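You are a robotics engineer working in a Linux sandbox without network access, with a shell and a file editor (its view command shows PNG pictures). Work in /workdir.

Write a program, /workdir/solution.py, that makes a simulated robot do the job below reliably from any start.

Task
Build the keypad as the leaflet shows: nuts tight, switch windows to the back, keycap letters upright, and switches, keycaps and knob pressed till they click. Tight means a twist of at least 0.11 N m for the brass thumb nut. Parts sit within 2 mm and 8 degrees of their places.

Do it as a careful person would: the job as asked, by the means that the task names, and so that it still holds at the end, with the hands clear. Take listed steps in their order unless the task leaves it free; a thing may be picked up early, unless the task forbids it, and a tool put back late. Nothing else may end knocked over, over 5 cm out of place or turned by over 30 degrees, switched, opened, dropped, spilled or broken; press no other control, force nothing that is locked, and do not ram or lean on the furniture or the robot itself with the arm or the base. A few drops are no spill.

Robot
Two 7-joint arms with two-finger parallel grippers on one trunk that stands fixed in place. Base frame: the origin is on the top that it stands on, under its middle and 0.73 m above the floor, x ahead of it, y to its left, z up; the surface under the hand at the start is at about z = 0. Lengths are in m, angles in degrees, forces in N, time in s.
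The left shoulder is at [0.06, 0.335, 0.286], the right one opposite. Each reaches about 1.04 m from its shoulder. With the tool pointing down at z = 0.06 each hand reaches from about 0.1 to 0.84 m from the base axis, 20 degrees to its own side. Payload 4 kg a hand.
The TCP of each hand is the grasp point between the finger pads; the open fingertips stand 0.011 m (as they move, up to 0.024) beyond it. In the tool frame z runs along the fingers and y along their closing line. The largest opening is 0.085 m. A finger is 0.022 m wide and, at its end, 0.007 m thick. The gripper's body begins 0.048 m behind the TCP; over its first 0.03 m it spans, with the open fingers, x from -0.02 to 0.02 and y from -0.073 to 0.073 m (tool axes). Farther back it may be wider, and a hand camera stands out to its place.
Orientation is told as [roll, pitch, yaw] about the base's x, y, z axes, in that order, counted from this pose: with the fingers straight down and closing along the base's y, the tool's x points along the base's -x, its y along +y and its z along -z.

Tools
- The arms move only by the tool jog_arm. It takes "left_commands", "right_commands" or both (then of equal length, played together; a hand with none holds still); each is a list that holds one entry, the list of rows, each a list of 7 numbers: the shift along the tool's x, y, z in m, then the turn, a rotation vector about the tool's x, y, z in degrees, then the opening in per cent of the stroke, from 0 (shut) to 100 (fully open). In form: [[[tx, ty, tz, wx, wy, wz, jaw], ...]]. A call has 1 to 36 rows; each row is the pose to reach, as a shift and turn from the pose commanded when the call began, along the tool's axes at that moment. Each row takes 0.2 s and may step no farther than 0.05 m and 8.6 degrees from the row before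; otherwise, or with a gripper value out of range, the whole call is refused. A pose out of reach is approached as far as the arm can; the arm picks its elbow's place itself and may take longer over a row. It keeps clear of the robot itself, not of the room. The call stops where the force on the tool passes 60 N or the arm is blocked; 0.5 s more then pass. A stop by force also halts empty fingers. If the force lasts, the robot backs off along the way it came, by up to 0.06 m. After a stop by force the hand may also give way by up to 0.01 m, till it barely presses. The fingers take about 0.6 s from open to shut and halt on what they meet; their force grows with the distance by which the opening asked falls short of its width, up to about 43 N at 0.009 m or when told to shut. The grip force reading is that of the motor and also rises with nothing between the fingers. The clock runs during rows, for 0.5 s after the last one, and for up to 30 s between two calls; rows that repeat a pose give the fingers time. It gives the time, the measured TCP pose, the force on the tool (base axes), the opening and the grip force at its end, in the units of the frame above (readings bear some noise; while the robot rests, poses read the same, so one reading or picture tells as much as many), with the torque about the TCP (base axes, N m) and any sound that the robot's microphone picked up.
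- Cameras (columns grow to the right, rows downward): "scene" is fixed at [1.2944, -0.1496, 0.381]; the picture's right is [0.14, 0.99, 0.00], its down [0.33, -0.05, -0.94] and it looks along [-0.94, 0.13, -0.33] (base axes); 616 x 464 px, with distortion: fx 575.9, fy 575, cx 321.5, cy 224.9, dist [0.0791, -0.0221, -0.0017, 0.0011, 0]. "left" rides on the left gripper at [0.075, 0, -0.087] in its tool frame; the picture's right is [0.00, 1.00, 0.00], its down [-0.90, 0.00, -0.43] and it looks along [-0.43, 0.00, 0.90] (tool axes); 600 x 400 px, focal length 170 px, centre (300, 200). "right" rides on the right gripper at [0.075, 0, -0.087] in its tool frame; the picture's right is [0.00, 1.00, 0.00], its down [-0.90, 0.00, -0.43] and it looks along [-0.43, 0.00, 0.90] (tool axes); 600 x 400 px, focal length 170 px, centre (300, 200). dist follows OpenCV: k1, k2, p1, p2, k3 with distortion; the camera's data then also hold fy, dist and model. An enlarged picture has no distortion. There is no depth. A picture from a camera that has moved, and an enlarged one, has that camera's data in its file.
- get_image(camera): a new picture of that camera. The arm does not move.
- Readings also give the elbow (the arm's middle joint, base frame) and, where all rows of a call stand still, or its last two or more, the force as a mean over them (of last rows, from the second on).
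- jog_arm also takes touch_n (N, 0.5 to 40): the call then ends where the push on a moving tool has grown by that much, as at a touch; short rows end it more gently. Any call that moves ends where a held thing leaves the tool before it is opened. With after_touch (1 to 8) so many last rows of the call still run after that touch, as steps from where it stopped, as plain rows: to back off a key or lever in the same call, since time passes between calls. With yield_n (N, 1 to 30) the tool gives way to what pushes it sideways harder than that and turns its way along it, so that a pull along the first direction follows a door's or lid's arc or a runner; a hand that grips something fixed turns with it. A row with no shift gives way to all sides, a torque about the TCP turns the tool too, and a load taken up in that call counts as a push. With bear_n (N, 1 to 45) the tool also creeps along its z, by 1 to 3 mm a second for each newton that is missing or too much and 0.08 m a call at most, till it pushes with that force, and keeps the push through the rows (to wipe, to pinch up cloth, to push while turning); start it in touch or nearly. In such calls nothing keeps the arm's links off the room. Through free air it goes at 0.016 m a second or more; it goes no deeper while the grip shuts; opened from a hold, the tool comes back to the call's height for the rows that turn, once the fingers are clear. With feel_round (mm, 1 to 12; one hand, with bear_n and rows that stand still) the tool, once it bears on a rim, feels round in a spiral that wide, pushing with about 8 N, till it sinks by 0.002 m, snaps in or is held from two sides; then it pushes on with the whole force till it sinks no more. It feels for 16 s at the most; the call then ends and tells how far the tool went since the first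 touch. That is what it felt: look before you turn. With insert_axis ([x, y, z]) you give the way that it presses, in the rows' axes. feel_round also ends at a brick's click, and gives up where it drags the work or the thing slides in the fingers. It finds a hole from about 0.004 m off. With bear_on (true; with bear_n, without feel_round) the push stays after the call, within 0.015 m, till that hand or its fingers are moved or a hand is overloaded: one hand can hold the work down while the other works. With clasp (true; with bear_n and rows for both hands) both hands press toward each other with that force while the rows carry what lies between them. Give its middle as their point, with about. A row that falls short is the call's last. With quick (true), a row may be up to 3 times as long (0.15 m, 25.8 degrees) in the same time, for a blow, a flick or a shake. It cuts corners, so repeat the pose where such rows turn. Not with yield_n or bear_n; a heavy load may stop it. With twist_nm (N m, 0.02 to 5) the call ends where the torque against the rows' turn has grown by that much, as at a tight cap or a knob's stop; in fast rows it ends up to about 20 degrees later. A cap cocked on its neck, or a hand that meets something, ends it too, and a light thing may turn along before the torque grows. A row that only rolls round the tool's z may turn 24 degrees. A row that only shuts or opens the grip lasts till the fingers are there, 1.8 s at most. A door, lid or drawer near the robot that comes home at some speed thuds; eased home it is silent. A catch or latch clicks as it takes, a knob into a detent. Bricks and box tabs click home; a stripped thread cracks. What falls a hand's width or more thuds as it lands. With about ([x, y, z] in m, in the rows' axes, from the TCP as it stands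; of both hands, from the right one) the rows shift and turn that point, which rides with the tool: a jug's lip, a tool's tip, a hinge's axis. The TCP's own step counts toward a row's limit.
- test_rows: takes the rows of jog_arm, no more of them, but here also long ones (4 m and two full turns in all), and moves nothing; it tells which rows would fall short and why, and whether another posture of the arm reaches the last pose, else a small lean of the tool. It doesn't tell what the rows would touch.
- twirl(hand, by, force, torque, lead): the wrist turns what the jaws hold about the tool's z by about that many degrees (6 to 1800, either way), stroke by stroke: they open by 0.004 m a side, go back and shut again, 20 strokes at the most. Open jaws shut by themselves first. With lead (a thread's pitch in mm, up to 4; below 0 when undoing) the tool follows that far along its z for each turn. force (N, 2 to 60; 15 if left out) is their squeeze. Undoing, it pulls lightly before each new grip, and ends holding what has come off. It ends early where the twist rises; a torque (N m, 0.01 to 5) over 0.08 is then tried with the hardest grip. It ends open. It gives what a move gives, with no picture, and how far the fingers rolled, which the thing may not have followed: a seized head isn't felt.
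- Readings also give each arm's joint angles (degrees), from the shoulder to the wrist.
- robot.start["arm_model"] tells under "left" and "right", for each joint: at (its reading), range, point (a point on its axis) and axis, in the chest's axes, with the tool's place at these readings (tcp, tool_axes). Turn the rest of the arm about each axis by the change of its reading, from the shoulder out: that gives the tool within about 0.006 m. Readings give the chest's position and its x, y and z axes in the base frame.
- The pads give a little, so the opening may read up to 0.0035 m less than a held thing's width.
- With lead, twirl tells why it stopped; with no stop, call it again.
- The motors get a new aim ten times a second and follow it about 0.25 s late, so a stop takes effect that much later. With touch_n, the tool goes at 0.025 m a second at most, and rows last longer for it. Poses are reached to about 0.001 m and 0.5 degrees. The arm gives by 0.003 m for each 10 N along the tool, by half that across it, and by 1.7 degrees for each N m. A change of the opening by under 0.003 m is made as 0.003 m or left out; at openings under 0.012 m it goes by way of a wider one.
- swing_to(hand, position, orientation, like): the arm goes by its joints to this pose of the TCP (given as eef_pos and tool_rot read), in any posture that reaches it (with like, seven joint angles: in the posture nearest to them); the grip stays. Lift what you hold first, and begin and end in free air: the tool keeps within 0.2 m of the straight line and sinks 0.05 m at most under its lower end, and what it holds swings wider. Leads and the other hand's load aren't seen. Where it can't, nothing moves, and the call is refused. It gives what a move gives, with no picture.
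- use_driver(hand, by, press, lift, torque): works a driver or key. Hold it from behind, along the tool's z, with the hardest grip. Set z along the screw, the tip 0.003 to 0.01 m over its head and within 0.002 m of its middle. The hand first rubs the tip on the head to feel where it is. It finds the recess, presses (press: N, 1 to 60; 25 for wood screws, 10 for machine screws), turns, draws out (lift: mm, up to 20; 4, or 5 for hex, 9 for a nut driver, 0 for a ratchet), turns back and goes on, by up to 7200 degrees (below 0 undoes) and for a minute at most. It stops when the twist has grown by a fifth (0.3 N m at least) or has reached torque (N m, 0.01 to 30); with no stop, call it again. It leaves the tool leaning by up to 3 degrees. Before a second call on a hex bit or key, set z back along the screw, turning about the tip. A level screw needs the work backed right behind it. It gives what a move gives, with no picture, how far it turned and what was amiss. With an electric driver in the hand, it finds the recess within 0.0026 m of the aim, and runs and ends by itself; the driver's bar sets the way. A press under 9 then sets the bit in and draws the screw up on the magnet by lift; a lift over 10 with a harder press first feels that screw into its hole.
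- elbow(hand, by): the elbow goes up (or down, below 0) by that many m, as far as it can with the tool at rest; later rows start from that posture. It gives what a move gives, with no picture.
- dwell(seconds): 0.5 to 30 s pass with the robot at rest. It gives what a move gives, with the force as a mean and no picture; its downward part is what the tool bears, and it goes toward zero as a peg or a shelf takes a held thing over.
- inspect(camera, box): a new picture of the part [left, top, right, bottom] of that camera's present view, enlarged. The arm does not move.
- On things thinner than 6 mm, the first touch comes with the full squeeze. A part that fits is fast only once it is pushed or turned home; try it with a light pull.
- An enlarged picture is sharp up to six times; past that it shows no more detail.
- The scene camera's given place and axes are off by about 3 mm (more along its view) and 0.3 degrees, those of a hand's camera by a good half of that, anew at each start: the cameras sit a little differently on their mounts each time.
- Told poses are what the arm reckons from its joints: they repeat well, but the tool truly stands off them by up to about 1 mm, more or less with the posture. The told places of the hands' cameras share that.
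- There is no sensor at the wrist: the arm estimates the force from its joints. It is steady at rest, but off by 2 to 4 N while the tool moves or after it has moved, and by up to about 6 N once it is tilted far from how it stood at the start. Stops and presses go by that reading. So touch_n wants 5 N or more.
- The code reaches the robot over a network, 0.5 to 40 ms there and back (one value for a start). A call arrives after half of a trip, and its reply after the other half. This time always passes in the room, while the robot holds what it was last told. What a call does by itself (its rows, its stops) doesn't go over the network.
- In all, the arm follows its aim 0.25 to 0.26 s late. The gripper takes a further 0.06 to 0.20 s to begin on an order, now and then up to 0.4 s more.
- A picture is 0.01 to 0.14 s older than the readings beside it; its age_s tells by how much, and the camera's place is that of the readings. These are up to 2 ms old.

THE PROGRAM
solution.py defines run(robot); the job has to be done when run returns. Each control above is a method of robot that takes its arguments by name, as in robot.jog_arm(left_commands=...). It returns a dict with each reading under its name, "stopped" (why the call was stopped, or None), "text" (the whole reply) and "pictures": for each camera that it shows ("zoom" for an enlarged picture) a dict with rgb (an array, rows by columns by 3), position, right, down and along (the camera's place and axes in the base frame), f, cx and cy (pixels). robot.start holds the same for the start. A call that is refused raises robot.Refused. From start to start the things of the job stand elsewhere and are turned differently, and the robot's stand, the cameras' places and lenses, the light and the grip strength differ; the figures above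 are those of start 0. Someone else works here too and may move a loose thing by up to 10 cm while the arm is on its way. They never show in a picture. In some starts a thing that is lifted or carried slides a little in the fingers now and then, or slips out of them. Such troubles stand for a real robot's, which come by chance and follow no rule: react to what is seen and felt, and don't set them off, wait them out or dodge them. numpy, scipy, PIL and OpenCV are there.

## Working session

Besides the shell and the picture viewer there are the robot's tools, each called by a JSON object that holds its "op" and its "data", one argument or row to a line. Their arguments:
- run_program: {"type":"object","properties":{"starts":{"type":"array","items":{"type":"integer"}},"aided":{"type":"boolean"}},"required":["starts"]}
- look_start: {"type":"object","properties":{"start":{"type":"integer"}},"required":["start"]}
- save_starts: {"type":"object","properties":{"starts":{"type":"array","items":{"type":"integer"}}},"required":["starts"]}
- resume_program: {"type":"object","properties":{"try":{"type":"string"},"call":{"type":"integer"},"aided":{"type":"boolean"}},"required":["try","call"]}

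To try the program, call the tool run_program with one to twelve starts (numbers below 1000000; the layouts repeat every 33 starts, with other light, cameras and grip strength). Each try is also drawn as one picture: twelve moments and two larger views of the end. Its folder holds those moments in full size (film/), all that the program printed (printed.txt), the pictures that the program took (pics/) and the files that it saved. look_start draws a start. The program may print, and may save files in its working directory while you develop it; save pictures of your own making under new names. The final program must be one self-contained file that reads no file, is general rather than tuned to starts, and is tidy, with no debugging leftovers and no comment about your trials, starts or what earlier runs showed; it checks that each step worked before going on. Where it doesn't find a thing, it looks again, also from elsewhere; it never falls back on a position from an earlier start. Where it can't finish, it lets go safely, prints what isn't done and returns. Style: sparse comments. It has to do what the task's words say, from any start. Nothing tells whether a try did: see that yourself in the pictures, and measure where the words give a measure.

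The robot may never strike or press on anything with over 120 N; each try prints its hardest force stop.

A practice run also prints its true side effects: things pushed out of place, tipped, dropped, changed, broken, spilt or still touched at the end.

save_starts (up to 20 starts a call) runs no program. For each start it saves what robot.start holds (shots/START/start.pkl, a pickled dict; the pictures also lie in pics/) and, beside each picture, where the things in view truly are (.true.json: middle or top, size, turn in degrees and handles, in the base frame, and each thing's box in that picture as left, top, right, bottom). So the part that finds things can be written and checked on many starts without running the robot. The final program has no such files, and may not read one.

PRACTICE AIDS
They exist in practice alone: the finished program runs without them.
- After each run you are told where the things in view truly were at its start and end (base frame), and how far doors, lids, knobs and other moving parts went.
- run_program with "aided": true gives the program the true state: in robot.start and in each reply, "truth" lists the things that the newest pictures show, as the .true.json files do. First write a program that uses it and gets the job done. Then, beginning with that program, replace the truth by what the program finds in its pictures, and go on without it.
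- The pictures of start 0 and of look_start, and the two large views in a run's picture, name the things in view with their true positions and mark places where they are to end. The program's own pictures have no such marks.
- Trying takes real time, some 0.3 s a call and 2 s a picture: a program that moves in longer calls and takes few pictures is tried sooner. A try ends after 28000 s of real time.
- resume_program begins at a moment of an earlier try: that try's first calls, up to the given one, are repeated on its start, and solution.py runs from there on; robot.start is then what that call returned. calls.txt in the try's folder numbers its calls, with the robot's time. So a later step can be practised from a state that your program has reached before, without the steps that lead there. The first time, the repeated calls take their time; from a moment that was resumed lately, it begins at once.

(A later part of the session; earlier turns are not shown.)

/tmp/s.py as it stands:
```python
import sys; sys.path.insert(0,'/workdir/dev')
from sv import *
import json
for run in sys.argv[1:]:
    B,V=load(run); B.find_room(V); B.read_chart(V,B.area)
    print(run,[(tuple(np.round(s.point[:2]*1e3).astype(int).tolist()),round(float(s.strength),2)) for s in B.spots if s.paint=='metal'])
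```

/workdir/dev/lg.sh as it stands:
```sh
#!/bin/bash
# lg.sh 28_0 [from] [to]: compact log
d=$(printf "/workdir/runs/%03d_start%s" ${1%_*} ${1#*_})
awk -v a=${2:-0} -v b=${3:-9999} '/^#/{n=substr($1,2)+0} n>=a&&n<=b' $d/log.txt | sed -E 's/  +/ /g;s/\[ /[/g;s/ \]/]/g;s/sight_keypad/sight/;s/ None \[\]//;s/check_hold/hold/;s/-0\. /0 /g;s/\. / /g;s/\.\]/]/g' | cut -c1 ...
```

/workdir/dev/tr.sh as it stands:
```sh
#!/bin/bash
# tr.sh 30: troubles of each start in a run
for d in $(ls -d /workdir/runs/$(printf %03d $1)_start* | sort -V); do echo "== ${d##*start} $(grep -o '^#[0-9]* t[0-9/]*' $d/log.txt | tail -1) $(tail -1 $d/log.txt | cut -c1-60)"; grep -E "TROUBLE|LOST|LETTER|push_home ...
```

{"op": "run_program", "data": {
  "starts": [101,106,110,111,113,114,117,118,119,122]
}}

```text
start 101: the program ran to its end; ended at 1191 s after 864 calls; force stops 0; side effects: none; picture: runs/032_start101/film.png
truly, at the start (base frame, m): keypad base middle [0.617, -0.121, 0.016], turned 164.0 degrees; keypad circuit board middle [0.639, -0.017, 0.01], turned -176.0 degrees; switch plate middle [0.828, -0.14, 0.019], turned 178.0 degrees; brass thumb nut middle [0.841, 0.073, 0.006], turned -5.0 degrees; brass thumb nut middle [0.623, 0.087, 0.006], turned 3.0 degrees; yellow key switch middle [0.376, -0.156, 0.009], turned -8.0 degrees; red key switch middle [0.239, 0.116, 0.009], turned 20.0 degrees; green key switch middle [0.523, 0.126, 0.009], turned -41.0 degrees; blue key switch middle [0.5, 0.013, 0.009], turned 118.0 degrees; purple key switch middle [0.483, -0.111, 0.009], turned 65.0 degrees; yellow keycap middle [0.617, 0.158, 0.005], turned -2.0 degrees; red keycap middle [0.397, -0.114, 0.005], turned 58.0 degrees; green keycap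 middle [0.465, 0.078, 0.005], turned 141.0 degrees; blue keycap middle [0.281, -0.089, 0.005], turned -118.0 degrees; purple keycap middle [0.295, 0.158, 0.005], turned 91.0 degrees; volume knob middle [0.566, 0.125, 0.008], turned 64.0 degrees
truly, at the end (base frame, m): keypad base middle [0.458, 0.18, 0.016], turned -152.0 degrees; keypad circuit board middle [0.458, 0.18, 0.024], turned -152.0 degrees; switch plate middle [0.458, 0.18, 0.018], turned -152.0 degrees; brass thumb nut middle [0.392, 0.137, 0.027], turned -65.0 degrees; brass thumb nut middle [0.53, 0.209, 0.027], turned 6.0 degrees; yellow key switch middle [0.451, 0.187, 0.022], turned -152.0 degrees; red key switch middle [0.46, 0.17, 0.022], turned -152.0 degrees; green key switch middle [0.468, 0.196, 0.022], turned -152.0 degrees; blue key switch middle [0.435, 0.178, 0.022], turned -152.0 degrees; purple key switch middle [0.406, 0.164, 0.022], turned -152.0 degrees; yellow keycap middle [0.451, 0.187, 0.033], turned -152.0 degrees; red keycap middle [0.46, 0.17, 0.033], turned -152.0 degrees; green keycap middle [0.468, 0.196, 0.033], turned -153.0 degrees; blue keycap middle [0.435, 0.178, 0.033], turned -152.0 degrees; purple keycap middle [0.406, 0.164, 0.033], turned -152.0 degrees; volume knob middle [0.498, 0.201, 0.031], turned 83.0 degrees
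NOT DONE []

start 106: the program ran to its end; ended at 1311 s after 852 calls; force stops 0; side effects: none; picture: runs/032_start106/film.png
truly, at the start (base frame, m): keypad base middle [0.492, -0.061, 0.016], turned 4.0 degrees; keypad circuit board middle [0.234, -0.148, 0.01], turned -21.0 degrees; switch plate middle [0.211, 0.033, 0.019], turned 26.0 degrees; brass thumb nut middle [0.333, -0.052, 0.006], turned 109.0 degrees; brass thumb nut middle [0.465, 0.002, 0.006], turned -146.0 degrees; yellow key switch middle [0.817, 0.132, 0.009], turned 92.0 degrees; red key switch middle [0.653, 0.14, 0.009], turned 153.0 degrees; green key switch middle [0.876, -0.071, 0.009], turned -168.0 degrees; blue key switch middle [0.403, 0.132, 0.009], turned -83.0 degrees; purple key switch middle [0.524, 0.049, 0.009], turned 115.0 degrees; yellow keycap middle [0.459, 0.088, 0.005], turned 97.0 degrees; red keycap middle [0.658, -0.174, 0.005], turned -162.0 degrees; green keycap middle [0.569, 0.033, 0.005], turned 79.0 degrees; blue keycap middle [0.639, 0.072, 0.019], turned -49.0 degrees; purple keycap middle [0.687, 0.058, 0.019], turned 49.0 degrees; volume knob middle [0.488, -0.238, 0.008], turned 158.0 degrees
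truly, at the end (base frame, m): keypad base middle [0.489, -0.065, 0.016], turned -1.0 degrees; keypad circuit board middle [0.489, -0.065, 0.024], turned -1.0 degrees; switch plate middle [0.489, -0.066, 0.018], turned -1.0 degrees; brass thumb nut middle [0.412, -0.056, 0.027], turned 94.0 degrees; brass thumb nut middle [0.568, -0.059, 0.027], turned 175.0 degrees; red key switch middle [0.492, -0.056, 0.022], turned -1.0 degrees; blue key switch middle [0.51, -0.075, 0.022], turned -1.0 degrees; purple key switch middle [0.542, -0.076, 0.022], turned -1.0 degrees; yellow keycap middle [0.491, -0.075, 0.033], turned -1.0 degrees; red keycap middle [0.492, -0.056, 0.033], turned -1.0 degrees; green keycap middle [0.472, -0.075, 0.033], turned -1.0 degrees; blue keycap middle [0.51, -0.075, 0.033], turned -1.0 degrees; purple keycap middle [0.542, -0.076, 0.033], turned 0.0 degrees; volume knob middle [0.443, -0.065, 0.031], turned -126.0 degrees; keypad leaflet middle [0.439, 0.314, 0.133], turned -3.0 degrees; board rest middle [0.218, -0.01, 0.008], turned 26.0 degrees
NOT DONE []

start 110: the program ran to its end; ended at 998 s after 716 calls; force stops 0; side effects: none; picture: runs/032_start110/film.png
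truly, at the start (base frame, m): keypad base middle [0.479, -0.104, 0.016], turned -82.0 degrees; keypad circuit board middle [0.223, -0.159, 0.01], turned -54.0 degrees; switch plate middle [0.27, 0.107, 0.019], turned -9.0 degrees; brass thumb nut middle [0.136, 0.024, 0.006], turned -50.0 degrees; brass thumb nut middle [0.456, 0.098, 0.006], turned 70.0 degrees; yellow key switch middle [0.701, 0.069, 0.009], turned 141.0 degrees; red key switch middle [0.822, -0.067, 0.009], turned 103.0 degrees; green key switch middle [0.823, 0.068, 0.009], turned 20.0 degrees; blue key switch middle [0.469, 0.143, 0.009], turned 177.0 degrees; purple key switch middle [0.699, -0.132, 0.009], turned 84.0 degrees; yellow keycap middle [0.566, -0.03, 0.005], turned 41.0 degrees; red keycap middle [0.604, -0.107, 0.005], turned 38.0 degrees; green keycap middle [0.485, 0.03, 0.005], turned -51.0 degrees; blue keycap middle [0.769, 0.137, 0.005], turned -69.0 degrees; purple keycap middle [0.648, -0.153, 0.005], turned -14.0 degrees; volume knob middle [0.396, -0.03, 0.008], turned 74.0 degrees
truly, at the end (base frame, m): keypad base middle [0.48, -0.098, 0.016], turned -88.0 degrees; keypad circuit board middle [0.48, -0.098, 0.024], turned -88.0 degrees; switch plate middle [0.481, -0.098, 0.018], turned -88.0 degrees; brass thumb nut middle [0.491, -0.176, 0.027], turned -173.0 degrees; brass thumb nut middle [0.486, -0.02, 0.027], turned 41.0 degrees; yellow key switch middle [0.471, -0.101, 0.022], turned -88.0 degrees; red key switch middle [0.49, -0.1, 0.022], turned -88.0 degrees; green key switch middle [0.47, -0.082, 0.022], turned -88.0 degrees; blue key switch middle [0.472, -0.12, 0.022], turned -88.0 degrees; purple key switch middle [0.473, -0.152, 0.022], turned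 -88.0 degrees; yellow keycap middle [0.471, -0.101, 0.033], turned -88.0 degrees; red keycap middle [0.49, -0.1, 0.033], turned -88.0 degrees; green keycap middle [0.47, -0.082, 0.033], turned -88.0 degrees; blue keycap middle [0.472, -0.12, 0.033], turned -88.0 degrees; purple keycap middle [0.473, -0.152, 0.033], turned -88.0 degrees; volume knob middle [0.479, -0.052, 0.031], turned 63.0 degrees
NOT DONE []

start 111: the program ran to its end; ended at 1067 s after 736 calls; force stops 0; side effects: none; picture: runs/032_start111/film.png
truly, at the start (base frame, m): keypad base middle [0.343, 0.079, 0.016], turned 9.0 degrees; keypad circuit board middle [0.244, 0.35, 0.019], turned 59.0 degrees; switch plate middle [0.379, 0.296, 0.019], turned -113.0 degrees; brass thumb nut middle [0.204, 0.22, 0.006], turned -114.0 degrees; brass thumb nut middle [0.241, 0.173, 0.006], turned -18.0 degrees; yellow key switch middle [0.455, -0.026, 0.009], turned 85.0 degrees; red key switch middle [0.37, -0.052, 0.009], turned -145.0 degrees; green key switch middle [0.174, -0.224, 0.009], turned 159.0 degrees; blue key switch middle [0.428, -0.255, 0.009], turned -59.0 degrees; purple key switch middle [0.363, 0.163, 0.009], turned 103.0 degrees; yellow keycap middle [0.322, -0.271, 0.019], turned -110.0 degrees; red keycap middle [0.425, -0.207, 0.005], turned -24.0 degrees; green keycap middle [0.128, 0.193, 0.005], turned 165.0 degrees; blue keycap middle [0.221, -0.069, 0.005], turned -111.0 degrees; purple keycap middle [0.404, -0.099, 0.005], turned -117.0 degrees; volume knob middle [0.142, -0.029, 0.008], turned 7.0 degrees
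truly, at the end (base frame, m): keypad base middle [0.332, 0.082, 0.016], turned 6.0 degrees; keypad circuit board middle [0.332, 0.082, 0.024], turned 6.0 degrees; switch plate middle [0.332, 0.082, 0.018], turned 6.0 degrees; brass thumb nut middle [0.254, 0.082, 0.027], turned -68.0 degrees; brass thumb nut middle [0.409, 0.098, 0.027], turned -64.0 degrees; yellow key switch middle [0.335, 0.073, 0.022], turned 6.0 degrees; red key switch middle [0.333, 0.092, 0.022], turned 6.0 degrees; purple key switch middle [0.386, 0.078, 0.022], turned 6.0 degrees; yellow keycap middle [0.335, 0.073, 0.033], turned 6.0 degrees; red keycap middle [0.333, 0.092, 0.033], turned 6.0 degrees; green keycap middle [0.316, 0.071, 0.033], turned 6.0 degrees; blue keycap middle [0.354, 0.075, 0.033], turned 6.0 degrees; purple keycap middle [0.386, 0.078, 0.033], turned 6.0 degrees; volume knob middle [0.286, 0.077, 0.031], turned 51.0 degrees; black parts block middle [0.305, -0.2, 0.007], turned -90.0 degrees; keypad leaflet middle [0.598, 0.066, 0.133], turned -83.0 degrees
NOT DONE []

start 113: the program ran to its end; ended at 1347 s after 970 calls; force stops 0; side effects: none; picture: runs/032_start113/film.png
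truly, at the start (base frame, m): keypad base middle [0.456, 0.017, 0.016], turned -176.0 degrees; keypad circuit board middle [0.142, -0.097, 0.01], turned -86.0 degrees; switch plate middle [0.265, 0.146, 0.019], turned -12.0 degrees; brass thumb nut middle [0.245, -0.208, 0.006], turned 73.0 degrees; brass thumb nut middle [0.406, -0.075, 0.006], turned 50.0 degrees; yellow key switch middle [0.519, -0.099, 0.009], turned 83.0 degrees; red key switch middle [0.636, -0.111, 0.009], turned -81.0 degrees; green key switch middle [0.572, -0.013, 0.009], turned -144.0 degrees; blue key switch middle [0.898, -0.049, 0.009], turned 60.0 degrees; purple key switch middle [0.442, -0.136, 0.009], turned 44.0 degrees; yellow keycap middle [0.563, -0.082, 0.005], turned -117.0 degrees; red keycap middle [0.793, 0.026, 0.019], turned -114.0 degrees; green keycap middle [0.599, 0.12, 0.005], turned 104.0 degrees; blue keycap middle [0.829, 0.184, 0.005], turned 85.0 degrees; purple keycap middle [0.58, 0.173, 0.005], turned -88.0 degrees; volume knob middle [0.468, -0.093, 0.008], turned 137.0 degrees
truly, at the end (base frame, m): keypad base middle [0.455, 0.009, 0.016], turned 173.0 degrees; keypad circuit board middle [0.455, 0.009, 0.024], turned 173.0 degrees; switch plate middle [0.455, 0.009, 0.018], turned 173.0 degrees; brass thumb nut middle [0.531, -0.008, 0.027], turned 65.0 degrees; brass thumb nut middle [0.376, 0.011, 0.027], turned 35.0 degrees; yellow key switch middle [0.454, 0.019, 0.022], turned 173.0 degrees; red key switch middle [0.452, 0.0, 0.022], turned 173.0 degrees; green key switch middle [0.473, 0.016, 0.022], turned 173.0 degrees; purple key switch middle [0.403, 0.025, 0.022], turned 173.0 degrees; yellow keycap middle [0.454, 0.019, 0.033],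 turned 173.0 degrees; red keycap middle [0.452, 0.0, 0.033], turned 173.0 degrees; green keycap middle [0.473, 0.016, 0.033], turned 173.0 degrees; blue keycap middle [0.435, 0.021, 0.033], turned 173.0 degrees; purple keycap middle [0.403, 0.025, 0.033], turned 173.0 degrees; volume knob middle [0.501, 0.003, 0.031], turned 126.0 degrees; keypad leaflet middle [0.504, 0.32, 0.133], turned 0.0 degrees
NOT DONE []

start 114: the program ran to its end; ended at 1086 s after 670 calls; force stops 0; side effects: none; picture: runs/032_start114/film.png
truly, at the start (base frame, m): keypad base middle [0.288, -0.106, 0.016], turned 0.0 degrees; keypad circuit board middle [0.125, 0.167, 0.01], turned 131.0 degrees; switch plate middle [0.337, 0.09, 0.019], turned -89.0 degrees; brass thumb nut middle [0.16, 0.195, 0.006], turned 66.0 degrees; yellow key switch middle [0.353, -0.445, 0.009], turned -147.0 degrees; red key switch middle [0.254, -0.218, 0.009], turned 171.0 degrees; green key switch middle [0.328, -0.36, 0.009], turned 82.0 degrees; blue key switch middle [0.403, 0.014, 0.009], turned -126.0 degrees; purple key switch middle [0.324, -0.301, 0.009], turned -169.0 degrees; yellow keycap middle [0.076, -0.25, 0.005], turned 24.0 degrees; red keycap middle [0.345, -0.186, 0.005], turned 71.0 degrees; green keycap middle [0.135, -0.091, 0.005], turned -111.0 degrees; blue keycap middle [0.189, -0.359, 0.019], turned 49.0 degrees; volume knob middle [0.357, 0.231, 0.008], turned 3.0 degrees; keypad leaflet middle [0.547, -0.222, 0.133], turned -94.0 degrees; board rest middle [0.295, 0.103, 0.008], turned -89.0 degrees
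truly, at the end (base frame, m): keypad base middle [0.294, -0.108, 0.016], turned -8.0 degrees; keypad circuit board middle [0.294, -0.108, 0.024], turned -8.0 degrees; switch plate middle [0.294, -0.108, 0.018], turned -8.0 degrees; brass thumb nut middle [0.217, -0.089, 0.027], turned -55.0 degrees; brass thumb nut middle [0.372, -0.111, 0.027], turned 138.0 degrees; yellow key switch middle [0.294, -0.118, 0.022], turned -8.0 degrees; red key switch middle [0.297, -0.099, 0.022], turned -8.0 degrees; green key switch middle [0.275, -0.115, 0.022], turned -8.0 degrees; blue key switch middle [0.313, -0.121, 0.022], turned -9.0 degrees; purple key switch middle [0.345, -0.125, 0.022], turned -8.0 degrees; yellow keycap middle [0.069, -0.264, 0.005], turned 17.0 degrees; red keycap middle [0.345, -0.186, 0.005], turned 71.0 degrees; green keycap middle [0.275, -0.115, 0.033], turned -8.0 degrees; blue keycap middle [0.189, -0.359, 0.019], turned 49.0 degrees; purple keycap middle [0.089, -0.459, 0.005], turned -23.0 degrees; volume knob middle [0.357, 0.231, 0.008], turned 3.0 degrees
NOT DONE ['yellow keycap', 'blue keycap']

start 117: the program ran to its end; ended at 1436 s after 1000 calls; force stops 0; side effects: none; picture: runs/032_start117/film.png
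truly, at the start (base frame, m): keypad base middle [0.43, 0.076, 0.016], turned -102.0 degrees; keypad circuit board middle [0.196, -0.137, 0.01], turned 167.0 degrees; switch plate middle [0.229, 0.148, 0.019], turned 1.0 degrees; brass thumb nut middle [0.514, -0.013, 0.006], turned -9.0 degrees; brass thumb nut middle [0.398, -0.27, 0.006], turned -150.0 degrees; yellow key switch middle [0.939, -0.038, 0.009], turned 17.0 degrees; red key switch middle [0.905, 0.085, 0.009], turned 49.0 degrees; green key switch middle [0.549, -0.004, 0.009], turned -33.0 degrees; blue key switch middle [0.612, -0.139, 0.009], turned -160.0 degrees; purple key switch middle [0.579, 0.075, 0.009], turned 146.0 degrees; yellow keycap middle [0.914, -0.137, 0.005], turned -56.0 degrees; red keycap middle [0.568, 0.153, 0.005], turned 149.0 degrees; green keycap middle [0.519, -0.075, 0.005], turned -150.0 degrees; blue keycap middle [0.633, 0.159, 0.005], turned -92.0 degrees; purple keycap middle [0.661, -0.057, 0.019], turned -43.0 degrees; volume knob middle [0.556, -0.156, 0.008], turned -1.0 degrees
truly, at the end (base frame, m): keypad base middle [0.432, 0.074, 0.016], turned -112.0 degrees; keypad circuit board middle [0.432, 0.075, 0.024], turned -112.0 degrees; switch plate middle [0.432, 0.075, 0.018], turned -112.0 degrees; brass thumb nut middle [0.411, -0.001, 0.027], turned -37.0 degrees; brass thumb nut middle [0.468, 0.144, 0.027], turned -156.0 degrees; red key switch middle [0.44, 0.069, 0.022], turned -112.0 degrees; green key switch middle [0.429, 0.094, 0.022], turned -112.0 degrees; blue key switch middle [0.415, 0.058, 0.022], turned -112.0 degrees; purple key switch middle [0.404, 0.029, 0.022], turned -112.0 degrees; yellow keycap middle [0.422, 0.076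, 0.033], turned -112.0 degrees; red keycap middle [0.44, 0.069, 0.033], turned -112.0 degrees; green keycap middle [0.429, 0.094, 0.033], turned -112.0 degrees; blue keycap middle [0.415, 0.058, 0.033], turned -111.0 degrees; purple keycap middle [0.404, 0.029, 0.033], turned -112.0 degrees; volume knob middle [0.449, 0.117, 0.031], turned 5.0 degrees; keypad leaflet middle [0.499, 0.301, 0.133], turned 2.0 degrees
NOT DONE []

start 118: the program ran to its end; ended at 943 s after 642 calls; force stops 0; side effects: none; picture: runs/032_start118/film.png
truly, at the start (base frame, m): keypad base middle [0.51, 0.013, 0.016], turned -179.0 degrees; keypad circuit board middle [0.892, 0.182, 0.01], turned 33.0 degrees; switch plate middle [0.728, 0.064, 0.019], turned 175.0 degrees; brass thumb nut middle [0.558, -0.153, 0.006], turned 111.0 degrees; brass thumb nut middle [0.591, -0.105, 0.006], turned 99.0 degrees; red key switch middle [0.256, -0.13, 0.009], turned -47.0 degrees; green key switch middle [0.209, -0.077, 0.009], turned -52.0 degrees; blue key switch middle [0.551, -0.106, 0.009], turned -84.0 degrees; purple key switch middle [0.589, 0.101, 0.009], turned -105.0 degrees; yellow keycap middle [0.506, 0.093, 0.005], turned 55.0 degrees; red keycap middle [0.37, 0.173, 0.005], turned -118.0 degrees; green keycap middle [0.187, 0.045, 0.019], turned 43.0 degrees; blue keycap middle [0.18, -0.197, 0.005], turned 142.0 degrees; purple keycap middle [0.434, -0.119, 0.005], turned 89.0 degrees; volume knob middle [0.46, 0.149, 0.008], turned 112.0 degrees; keypad leaflet middle [0.492, -0.301, 0.133], turned 179.0 degrees
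truly, at the end (base frame, m): keypad base middle [0.511, 0.012, 0.016], turned 172.0 degrees; keypad circuit board middle [0.512, 0.012, 0.024], turned 172.0 degrees; switch plate middle [0.512, 0.012, 0.018], turned 172.0 degrees; brass thumb nut middle [0.433, 0.016, 0.027], turned 122.0 degrees; brass thumb nut middle [0.587, -0.007, 0.027], turned 78.0 degrees; red key switch middle [0.508, 0.003, 0.022], turned 172.0 degrees; blue key switch middle [0.492, 0.025, 0.022], turned 172.0 degrees; purple key switch middle [0.461, 0.029, 0.022], turned 172.0 degrees; yellow keycap middle [0.511, 0.022, 0.033], turned 171.0 degrees; red keycap middle [0.508, 0.003, 0.033], turned 172.0 degrees; green keycap middle [0.53, 0.019, 0.033], turned 171.0 degrees; blue keycap middle [0.492, 0.025, 0.033], turned 172.0 degrees; purple keycap middle [0.461, 0.029, 0.033], turned 172.0 degrees; volume knob middle [0.557, 0.005, 0.031], turned 92.0 degrees; keypad leaflet middle [0.492, -0.301, 0.133], turned 179.0 degrees
NOT DONE []

start 119: the program ran to its end; ended at 1953 s after 1216 calls; force stops 0; side effects: none; picture: runs/032_start119/film.png
truly, at the start (base frame, m): keypad base middle [0.305, 0.243, 0.016], turned -44.0 degrees; keypad circuit board middle [0.663, 0.097, 0.01], turned -9.0 degrees; switch plate middle [0.746, -0.059, 0.019], turned 179.0 degrees; brass thumb nut middle [0.878, 0.084, 0.006], turned 138.0 degrees; brass thumb nut middle [0.58, 0.027, 0.006], turned 14.0 degrees; yellow key switch middle [0.526, -0.12, 0.009], turned 99.0 degrees; red key switch middle [0.228, -0.116, 0.009], turned -145.0 degrees; green key switch middle [0.431, 0.152, 0.009], turned 173.0 degrees; blue key switch middle [0.544, 0.151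, 0.009], turned 62.0 degrees; purple key switch middle [0.417, -0.079, 0.008], turned -50.0 degrees; yellow keycap middle [0.595, -0.077, 0.005], turned 0.0 degrees; red keycap middle [0.439, 0.091, 0.005], turned -135.0 degrees; green keycap middle [0.503, 0.007, 0.005], turned 19.0 degrees; blue keycap middle [0.078, -0.077, 0.005], turned 89.0 degrees; purple keycap middle [0.446, -0.007, 0.005], turned 80.0 degrees; volume knob middle [0.783, -0.246, 0.008], turned 92.0 degrees
truly, at the end (base frame, m): keypad base middle [0.258, 0.109, 0.016], turned -8.0 degrees; keypad circuit board middle [0.259, 0.109, 0.024], turned -8.0 degrees; switch plate middle [0.258, 0.11, 0.018], turned -8.0 degrees; brass thumb nut middle [0.337, 0.106, 0.027], turned 178.0 degrees; brass thumb nut middle [0.182, 0.128, 0.027], turned -2.0 degrees; yellow key switch middle [0.259, 0.1, 0.022], turned -8.0 degrees; red key switch middle [0.261, 0.119, 0.022], turned -8.0 degrees; green key switch middle [0.24, 0.103, 0.022], turned -8.0 degrees; blue key switch middle [0.278, 0.097, 0.022], turned -8.0 degrees; purple key switch middle [0.309, 0.093, 0.022], turned -8.0 degrees; yellow keycap middle [0.259, 0.1, 0.033], turned -8.0 degrees; red keycap middle [0.261, 0.119, 0.033], turned -8.0 degrees; green keycap middle [0.24, 0.103, 0.033], turned -8.0 degrees; blue keycap middle [0.278, 0.097, 0.033], turned -7.0 degrees; purple keycap middle [0.309, 0.093, 0.033], turned -8.0 degrees; volume knob middle [0.213, 0.116, 0.031], turned 101.0 degrees
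NOT DONE []

start 122: the program crashed; ended at 1089 s after 757 calls; force stops 0; side effects: none; picture: runs/032_start122/film.png
truly, at the start (base frame, m): keypad base middle [0.775, -0.195, 0.016], turned 158.0 degrees; keypad circuit board middle [0.219, -0.076, 0.01], turned 151.0 degrees; switch plate middle [0.27, 0.1, 0.019], turned -3.0 degrees; brass thumb nut middle [0.503, -0.025, 0.006], turned -44.0 degrees; brass thumb nut middle [0.375, -0.06, 0.006], turned -160.0 degrees; yellow key switch middle [0.487, 0.161, 0.009], turned 5.0 degrees; red key switch middle [0.666, 0.081, 0.009], turned -56.0 degrees; green key switch middle [0.516, 0.094, 0.009], turned -122.0 degrees; blue key switch middle [0.366, -0.131, 0.009], turned -166.0 degrees; purple key switch middle [0.495, -0.065, 0.009], turned -161.0 degrees; yellow keycap middle [0.523, -0.23, 0.005], turned 1.0 degrees; red keycap middle [0.457, -0.037, 0.005], turned 41.0 degrees; green keycap middle [0.558, 0.07, 0.005], turned 69.0 degrees; blue keycap middle [0.569, 0.115, 0.005], turned 92.0 degrees; purple keycap middle [0.63, -0.02, 0.019], turned -51.0 degrees; volume knob middle [0.394, 0.047, 0.008], turned 166.0 degrees
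truly, at the end (base frame, m): keypad base middle [0.419, -0.206, 0.016], turned -127.0 degrees; keypad circuit board middle [0.419, -0.207, 0.024], turned -127.0 degrees; switch plate middle [0.419, -0.207, 0.018], turned -127.0 degrees; brass thumb nut middle [0.472, -0.149, 0.027], turned -97.0 degrees; brass thumb nut middle [0.378, -0.273, 0.027], turned -150.0 degrees; yellow key switch middle [0.41, -0.202, 0.022], turned -127.0 degrees; green key switch middle [0.422, -0.187, 0.022], turned -127.0 degrees; blue key switch middle [0.399, -0.218, 0.022], turned -127.0 degrees; purple key switch middle [0.379, -0.243, 0.022], turned -127.0 degrees; yellow keycap middle [0.41, -0.202, 0.033], turned -127.0 degrees; red keycap middle [0.425, -0.214, 0.033], turned -127.0 degrees; green keycap middle [0.422, -0.187, 0.033], turned -127.0 degrees; blue keycap middle [0.399, -0.218, 0.033], turned -127.0 degrees; purple keycap middle [0.379, -0.243, 0.033], turned -127.0 degrees; volume knob middle [0.447, -0.17, 0.031], turned -173.0 degrees; keypad leaflet middle [0.434, 0.312, 0.133], turned 3.0 degrees
NOT DONE []
Traceback (most recent call last):
  File "solution.py", line 2123, in run
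    builtins.print('NOT DONE',[p.name for p in B.parts if not p.done][:2]);B.robot.save()
                                                                           ~~~~~~~~~~~~^^
  File "solution.py", line 2114, in save
    def save(s): _save(s);pickle.dump(CASES,open('cases.pkl','wb'))
                          ~~~~~~~~~~~^^^^^^^^^^^^^^^^^^^^^^^^^^^^^^
_pickle.PicklingError: Can't pickle <class '<run_path>.Builder'>: import of module '<run_path>' failed
```

```bash
cd /workdir/dev; cat case.py | head -50; OMP_NUM_THREADS=1 python3 - 32_101 32_106 32_110 32_111 32_113 32_114 32_117 32_118 32_119 < cs.py 2>&1 | tail -3; bash tr.sh 32 | cut -c1-170
```

```text
CASES=[];VIEWS=[]
_pic=Arm.picture
def pic(s,*a):
    v=_pic(s,*a);v.rec=(s.robot.n,s.mount,s.white,s.tool,s.opening);VIEWS.append(v.rec);return v
Arm.picture=pic
def keep_case(cls,name):
    f=getattr(cls,name)
    def enc(s,x):
        if isinstance(x,Part): return ('P',s.parts.index(x))
        if isinstance(x,Arm): return ('A',s.arms.index(x))
        if isinstance(x,View): return ('V',x.rec)
        if isinstance(x,(list,tuple)): return ('L',[enc(s,y) for y in x])
        return ('O',None if isinstance(x,Shape) else str(x) if isinstance(x,Exception) else x)
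    def g(s,*a):
        c=dict(name=name,n=s.robot.n,args=enc(s,a),fixtures=dict(s.fixtures),area=s.area,readings={k:v for k,v in s.arms[0].readings.items() if k not in('pictures','arm_model','text')},
               spots=[vars(p) for p in s.spots],tried=list(s.tried) if name in('plan','travel','park','put_aside') else [],
               parts=[{k:getattr(p,k) for k in('at','missed_at','known','mounted','done')} for p in s.parts],
               arms=[{**{k:getattr(m,k) for k in('mount','white','aim','asked','busy','hold','width')},'load':m.load and s.parts.index(m.load)} for m in s.arms])
        k=len(VIEWS);r=None
        try: r=f(s,*a);return r
        except Trouble as e: r=e;raise
        finally:
            if name not in('travel','park','put_aside') or isinstance(r,Trouble):
                CASES.append({**c,'views':VIEWS[k:],'result':enc(s,r) if name!='plan' else ('O',bool(r)),'after':[p.at for p in s.parts],'holds':[m.hold for m in s.arms]})
    setattr(cls,name,g)
for _n in('locate','identify','review','check_hold','sight_keypad','height','plan','travel','park','put_aside'): keep_case(Builder,_n)
_save=Rec.save
def save(s): _save(s);pickle.dump(CASES,open('cases.pkl','wb'))
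Rec.save=save
== 101 #859 t1182/1978 The keypad is built.
#154 LOST in jog_arm w2.7 z52 True
#154 plate : the plate is not where it should be
#224 LOST in jog_arm w0.0 z43 True
#224 plate : the plate is not where it should be
#461 right nut : the keypad is not where it was
#558 LOST in swing_to w0.0 z82 True
#558 yellow switch : the yellow switch is not where it should be
== 106 #847 t1304/2168 The keypad is built.
#254 LOST in jog_arm w0.0 z71 True
#254 right nut : the right nut is not where it should be
#333 right nut : the left arm can't make way
== 110 #711 t991/1488 The keypad is built.
== 111 #731 t1059/1883 The keypad is built.
== 113 #965 t1339/2196 The keypad is built.
#491 right nut : the keypad is not where it was
== 114 #653 t1063/1696 Not done: yellow keycap, blue keycap, red keycap, purple key
#500 LOST in jog_arm w0.0 z71 False
#500 yellow keycap : the yellow keycap is not where it should be
#510 yellow keycap : no hand can take the yellow keycap
#513 yellow keycap : no hand can take the yellow keycap
#517 yellow keycap : no hand can take the yellow keycap
#520 yellow keycap : no hand can take the yellow keycap
#523 yellow keycap : no hand can take the yellow keycap
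#526 yellow keycap : no hand can take the yellow keycap
== 117 #995 t1428/1990 The keypad is built.
#247 right nut : the right nut is not where it should be
#621 LOST in swing_to w0.0 z86 True
#621 yellow keycap : the yellow keycap is not where it should be
#663 LETTER DIFFERS yellow keycap
#666 LETTER DIFFERS yellow keycap
#683 LOST in swing_to w0.0 z89 True
#683 yellow keycap : the yellow keycap is not where it should be
#787 LETTER DIFFERS yellow keycap
== 118 #637 t934/1614 The keypad is built.
== 119 #1211 t1944/2529 The keypad is built.
#188 LOST in swing_to w0.0 z78 True
#188 left nut : the left nut is not where it should be
#199 LOST in jog_arm w0.0 z62 True
#199 left nut : the left nut is not where it should be
#237 LOST in jog_arm w0.0 z66 True
#237 left nut : the left nut is not where it should be
#247 left nut : the left nut is not where it should be
#255 left nut : the left nut is not where it should be
== 122 #752 t1081/1828 The keypad is built.
#77 LOST in swing_to w0.0 z66 True
#77 base : the base is not where it should be
#126 LOST in jog_arm w0.0 z72 False
#126 board : the board is not where it should be
```

```bash
cd /workdir/dev; sed -i "s/None if isinstance(x,Shape) else/None if isinstance(x,Shape) or callable(x) else/" case.py; W=140 bash lg.sh 32_114 480 520; python3 rp.py 32_114 492 502 | cut -c1-260; ls ../runs/032_start114/o{49,50,51}*.jpg; cat mont.py
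```

```text
#480 t750/1459 hold w17.2 ag0.98 d[-0.3 0 0.8] r[0 1 -0] 
#484 t755/1466 sight [294.1 -107.9 -0] y-8 t0 ag0.89 d[0.1 -0.5 -0] r[0 0 -0.1] 
#487 t758/1468 hold w17.2 ag0.93 d[-0.5 0.3 0.3] r[0 0.6 0] 
#488 jog err [-0.4 0.3 -1.4] F [-0.09 -1.32 -3.9]
#490 t762/1477 press True F[-0.9 5.3 15.5] 
#493 t767/1485 plan yellow keycap l c8.7 lean40 pitch40 tip[-2.8 -3.5 7.7] 
#497 t774/1489 review yellow keycap [76 -249.2 0] y24 t0 ag0.97 
#500 LOST in jog_arm w0.0 z71 False
#500 TROUBLE yellow keycap : the yellow keycap is not where it should be
#510 t807/1508 identify yellow keycap [69.6 -264 -0] y17 t0 
#510 t807/1509 plan yellow keycap 
#510 TROUBLE yellow keycap : no hand can take the yellow keycap
#513 t811/1512 identify yellow keycap [69.4 -264.6 -0] y17 t0 
#513 t811/1513 plan yellow keycap 
#513 TROUBLE yellow keycap : no hand can take the yellow keycap
#517 t821/1520 identify yellow keycap [69.2 -265.4 0] y17 t0 
#517 t821/1521 plan yellow keycap 
#517 TROUBLE yellow keycap : no hand can take the yellow keycap
#520 t827/1524 identify yellow keycap [70 -265.4 0] y17 t0 
#520 t827/1525 plan yellow keycap 
#520 TROUBLE yellow keycap : no hand can take the yellow keycap
492 jog_a l 765.3 [0.0, 0.0, 0.0, 0.0, 19.5] -> [ 276.8 -114.8   53.5] F [1.5, 0.7, 0.8] T 0.23 w19.1
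493 jog_a l 767.2 [-0.0, 0.0, -50.0, 0.0, 19.5] -> [ 278.6 -115.5  101.9] F [2.0, -0.1, -1.4] T 0.03 w19.1
494 jog_a l 769.2 [0.0, 0.0, 0.0, 0.0, 28.0] -> [ 278.6 -115.3  102.4] F [1.8, 0.1, -0.9] T 0.1 w27.9
495 swing l 773.8 [ 75.  41.  -3. 124.  38. -26. -12.] -> [  86.4 -207.5   64.2] F [4.1, 0.4, -0.4] T -0.38 w27.9
496 jog_a l 774.5 [0.0, 0.0, 0.0, 0.0, 28.0] -> [  86.6 -207.6   64.3] F [4.0, 0.3, -0.4] T -0.38 w27.9
497 545_zoom.png l | 498 jog_a l 777.1 [-0.2, -0.1, 49.9, 0.4, 28.0] touch_n=12 -> [  78.8 -238.1   25.9] F [3.3, 1.5, 0.4] T -0.11 w27.9
499 jog_a l 778.5 [0.0, 0.0, 0.0, 0.0, 0.0] -> [  78.7 -238.    25.7] F [3.8, 0.6, 0.3] T -0.26 w0.0
500 jog_a l 780.2 [28.9, -0.0, -34.5, 0.0, 0.0] -> [  78.7 -238.7   71.5] F [3.4, 0.0, -0.6] T -0.14 w0.0
501 swing l 782.9 [ 43.  11.  -3. 109.  17.  15. -11.] -> [472.3 -65.1 328.5] F [2.0, -0.6, 0.4] T 0.02 w0.0
502 swing l 785.3 [ 12. -20.  -0. 100.  -0.  50. -14.] -> [453.3 244.9 537.3] F [2.7, -1.0, 0.4] T 0.03 w0.0
../runs/032_start114/o497.jpg
../runs/032_start114/o510.jpg
../runs/032_start114/o513.jpg
../runs/032_start114/o517.jpg
import sys,cv2,numpy as np
def mont(ims,out='/tmp/m.png',cols=3,size=None,labels=None):
    ims=[cv2.imread(i) if isinstance(i,str) else i for i in ims]
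    if size: ims=[cv2.resize(i,None,fx=size/max(i.shape[:2]),fy=size/max(i.shape[:2]),interpolation=cv2.INTER_AREA) for i in ims]
    h=max(i.shape[0] for i in ims);w=max(i.shape[1] for i in ims)
    cols=min(cols,len(ims))
    M=np.zeros((h*((len(ims)+cols-1)//cols),w*cols,3),np.uint8)
    for k,i in enumerate(ims):
        if i.ndim==2: i=cv2.cvtColor(i,cv2.COLOR_GRAY2BGR)
        M[k//cols*h:k//cols*h+i.shape[0],k%cols*w:k%cols*w+i.shape[1]]=i
        if labels:
            cv2.putText(M,labels[k],(k%cols*w+3,k//cols*h+14),0,.45,(0,0,0),3);cv2.putText(M,labels[k],(k%cols*w+3,k//cols*h+14),0,.45,(0,255,255),1)
    cv2.imwrite(out,M)
if __name__=='__main__':
    f=sys.argv[3:]
    mont(f,cols=int(sys.argv[1]),size=int(sys.argv[2]) or None,labels=[x.split('/')[-1][:-4] for x in f])ls: cannot access '../runs/032_start114/o50*.jpg': No such file or directory
```

```bash
cd /workdir/runs/032_start114; python3 ../../dev/rp.py 32_114 503 511 | cut -c1-200; python3 ../../dev/mont.py 3 560 o497.jpg o510.jpg $(ls pics/*zoom.png | awk -F'[/_]' '$2>545 && $2<562') film/$(ls film | tail -1)
```

```text
503 swing r 792.7 [ 63.   2. -16. 127.   0.  71. -79.] -> [  88.5 -183.   217.4] F [-0.4, -2.2, -0.9] T -0.09 w17.6
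504 jog_a r 793.5 [0.0, 0.0, 0.0, 0.0, 17.6] -> [  88.7 -183.   217.3] F [-0.3, -2.2, -0.9] T -0.09 w17.6
505 553_zoom.png r | 506 swing r 797.6 [ 10. -20.  -1. 100.  -1.  50. -78.] -> [ 452.8 -244.6  536.6] F [1.3, 0.1, -3.8] T 0.21 w17.6
507 swing l 804.9 [ 62.  35. -42. 100.  41.  38. 117.] -> [  69.  -218.6  170.3] F [1.9, 0.4, -0.6] T -0.13 w0.0
508 swing l 806.2 [ 68.  42. -32. 102.  48.  28. 110.] -> [  69.3 -231.3   92.6] F [2.9, 0.6, -0.3] T 0.06 w0.0
509 jog_a l 806.9 [0.0, 0.0, 0.0, 0.0, 0.0] -> [  69.3 -231.2   92.3] F [3.4, 0.2, -0.2] T 0.05 w0.0
510 559_zoom.png l | 511 swing l 810.0 [ 52.  45. -60. 102.  62.  46. 131.] -> [  68.8 -212.9  146.3] F [1.7, 1.0, -2.2] T 0.09 w0.0
```

View /tmp/m.png

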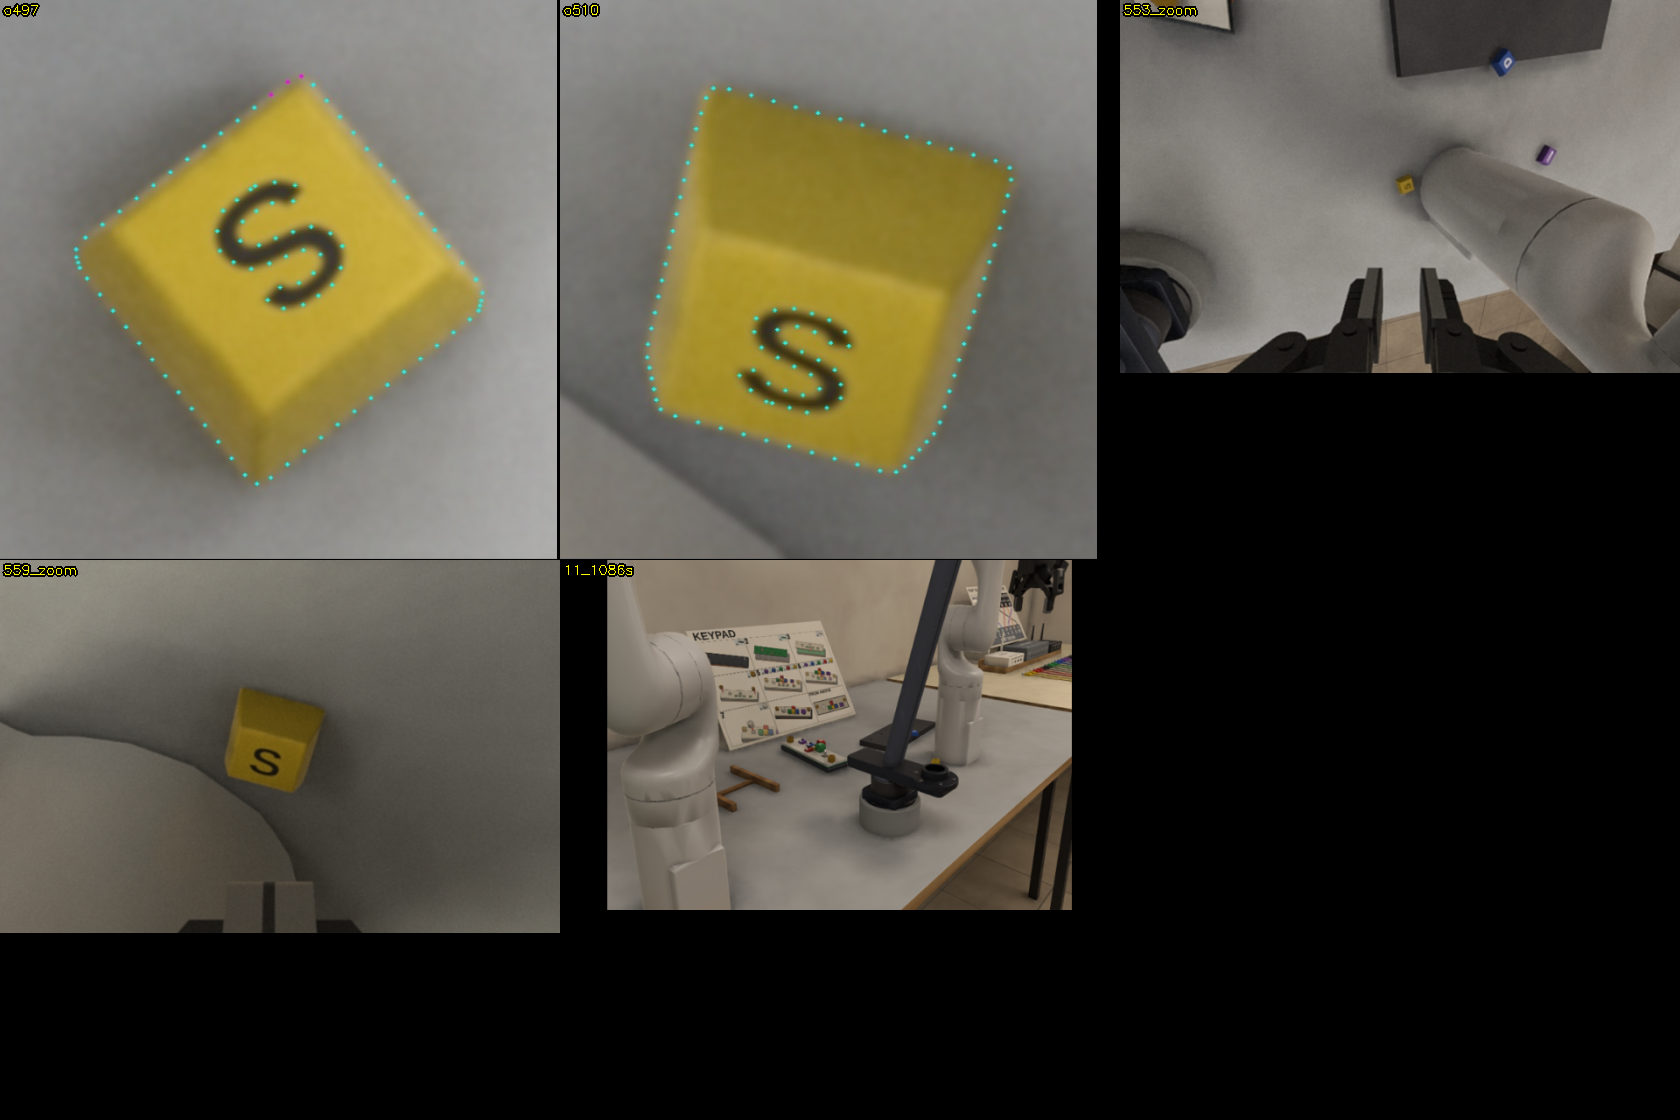

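```bash
cd /workdir/dev; W=125 bash lg.sh 32_101 120 275; python3 rp.py 32_101 154 154 | cut -c1-200; python3 rp.py 32_101 218 224 | cut -c1-200; W=125 bash lg.sh 32_101 440 490
```

```text
#123 t108/148 hold w11.9 ag0.97 d[-0.1 -0.4 -0.5] r[0.1 0.1 -0.1] 
#124 jog err [-0.1 -0.3 -2.5] F [-2.34 0.62 -5.31]
#130 t116/155 sight [439.2 179.7 0] y-140 t0 ag0.94 d[0.1 0.1 -0] r[0 0 0.2] 
#130 t116/155 height board -0.24 ag0.89 d[0.2 0 -0.2] r[0 -0.1 -0.2] 
#135 t120/162 locate plate [828.6 -139.8 16] y178 t0 
#135 t120/162 plan plate r c5.1 lean0 pitch0 tip[75 0 0.7] 
#141 t128/167 review plate [828.4 -140.3 16.1] y178 t0 ag0.99 
#148 t135/173 hold w52.1 ag0.94 d[0.2 0.3 -0.8] r[0 0.2 0.2] 
#153 t139/178 hold w52.1 ag0.94 d[0.3 0.2 0.5] r[0 -0.1 0] 
#154 LOST in jog_arm w2.7 z52 True
#154 t140/179 put_aside !! the plate is not where it should be 
#154 TROUBLE plate : the plate is not where it should be
#162 t146/186 locate plate [636.6 -31.7 0] y-158 t0 
#162 t146/186 plan plate r c1.9 lean0 pitch0 tip[0 0 0.7] 
#168 t152/190 review plate [636.4 -32 0.1] y-158 t0 ag1.00 
#175 t158/196 hold w52.1 ag0.92 d[-0.4 0.1 0.3] r[-0.1 -0.1 0.1] 
#180 t161/200 hold w52.1 ag0.99 d[0.3 -0.1 0.2] r[0 0.1 -0] 
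#183 t167/204 put_aside 
#188 t171/211 locate plate [620.6 -45.3 0] y-140 t0 
#188 t171/211 plan plate r c2.3 lean0 pitch0 tip[0 0 0.7] 
#194 t178/215 review plate [620.2 -45.4 0.1] y-140 t0 ag1.00 
#201 t185/221 hold w52.1 ag0.99 d[0 0 -0] r[-0.1 0.3 0.2] 
#206 t188/224 hold w52.1 ag0.98 d[0.2 0.4 0.1] r[0 0 0] 
#209 t194/229 put_aside 
#215 t202/236 locate plate [603.6 -59.9 0] y-120 t0 
#215 t202/236 plan plate l c2.2 lean0 pitch0 tip[0 0 0.7] 
#221 t207/240 review plate [603.6 -60 -0] y-120 t0 ag1.00 
#224 LOST in jog_arm w0.0 z43 True
#224 TROUBLE plate : the plate is not where it should be
#232 t217/254 locate plate [575.2 -91.7 -0] y-121 t0 
#232 t217/254 plan plate l c2.2 lean0 pitch0 tip[0 0 0.7] 
#238 t224/259 review plate [575 -91.8 -0.1] y-121 t0 ag1.00 
#245 t231/266 hold w52.1 ag0.96 d[-0.1 0 -0.4] r[0 -0.1 -0.1] 
#254 t239/277 sight [439.2 179.8 0] y-140 t0 ag0.85 d[0 0.1 0] r[0 0 -0.2] 
#259 t241/281 hold w52.1 ag1.00 d[0.1 0 0.5] r[0.1 0 0] 
#260 jog err [-0.2 -0.2 -2.1] F [1.73 1.84 -4.5]
#266 t249/296 sight [438.7 179.6 0] y-140 t0 ag0.91 d[-0.5 -0.2 0] r[0 0 0.1] 
#266 t249/296 height plate 0.38 ag1.00 d[0.3 0 0.4] r[0 0.1 0.2] 
#269 t253/300 identify yellow keycap [616.5 157.9 0] y-2 t0 
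#272 t255/302 identify left nut [623.2 87.1 0] y9 t0 
#272 t255/302 plan left nut l c0.8 lean0 pitch0 tip[0 0 1.5] 
154 jog_a r 140.3 [-0.2, -0.3, 45.2, -0.0, 0.0] touch_n=10 -> [564.2 -55.5  52.3] F [2.1, -0.5, 1.4] T -0.11 w2.7 stopped in row 4 (right hand): the held thing left the tool; the commanded pose is now
218 jog_a l 206.6 [0.0, 0.0, 0.0, 0.0, 60.0] -> [603.4 -59.8  71.8] F [-0.5, -0.2, -2.3] T 0.06 w59.9
219 246_zoom.png l | 220 247_zoom.png l | 221 248_zoom.png l | 222 jog_a l 209.4 [0.0, -0.1, 50.0, 0.0, 60.0] touch_n=12 -> [604.3 -59.8  23.3] F [-0.9, -0.2, 1.2] T 0.07 w59.9
223 jog_a l 211.1 [0.0, 0.0, 0.0, 0.0, 0.0] -> [605.7 -61.7  28.6] F [1.1, -1.1, 6.0] T -0.23 w0.0
224 jog_a l 212.1 [-0.3, 2.3, -37.8, 0.1, 0.0] -> [602.9 -59.5  42.9] F [0.1, 1.1, -1.8] T -0.21 w0.0 stopped in row 3 (left hand): the held thing left the tool; the commanded pose is now the 
#444 t563/917 sight [446 184.7 0] y-141 t0 ag0.98 d[0.7 0.2 0] r[0 0 0.3] 
#449 t575/938 sight [445.8 184.5 0] y-141 t0 ag0.98 d[-0.2 -0.2 -0] r[0 0 0.2] 
#452 twirl ['fingers rolled: 150.0', 'strokes: 2']
#455 t587/963 sight [445.9 184.7 0] y-141 t0 ag0.98 d[0.1 0.2 -0] r[0 0 -0.2] 
#458 twirl ['fingers rolled: 150.0', 'strokes: 4']
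#461 t610/1111 sight [445.9 184.7 0] y-141 t0 ag0.33 d[5.3 -5.8 -0] r[0 0 -5.1] !! the keypad is not where it was 
#461 TROUBLE right nut : the keypad is not where it was
#470 t622/1170 locate plate [452 185.8 15.1] y-146 t1 
#470 t622/1170 turning l c-8.9 lean0 pitch0 tip[0 0 6] half75 / r c1.7 lean30 pitch30 tip[-72 47 8.7] 
#479 t640/1183 sight [451.6 185.3 -0] y-147 t0 ag1.00 d[-0.4 -0.5 -0] r[0 0 -0.1] 
#479 t640/1183 height right nut 0.38 ag0.88 d[0 0 -1.8] r[0.1 -0.1 -0.3] 
#485 t655/1241 sight [456.3 178.2 -0] y-153 t0 ag0.97 d[4.7 -7.1 -0] r[0 0 -6.1] 
#488 twirl ['fingers rolled: 1.0', 'strokes: 2', 'stopped: the twist at the wrist rose to the torque asked for']
```

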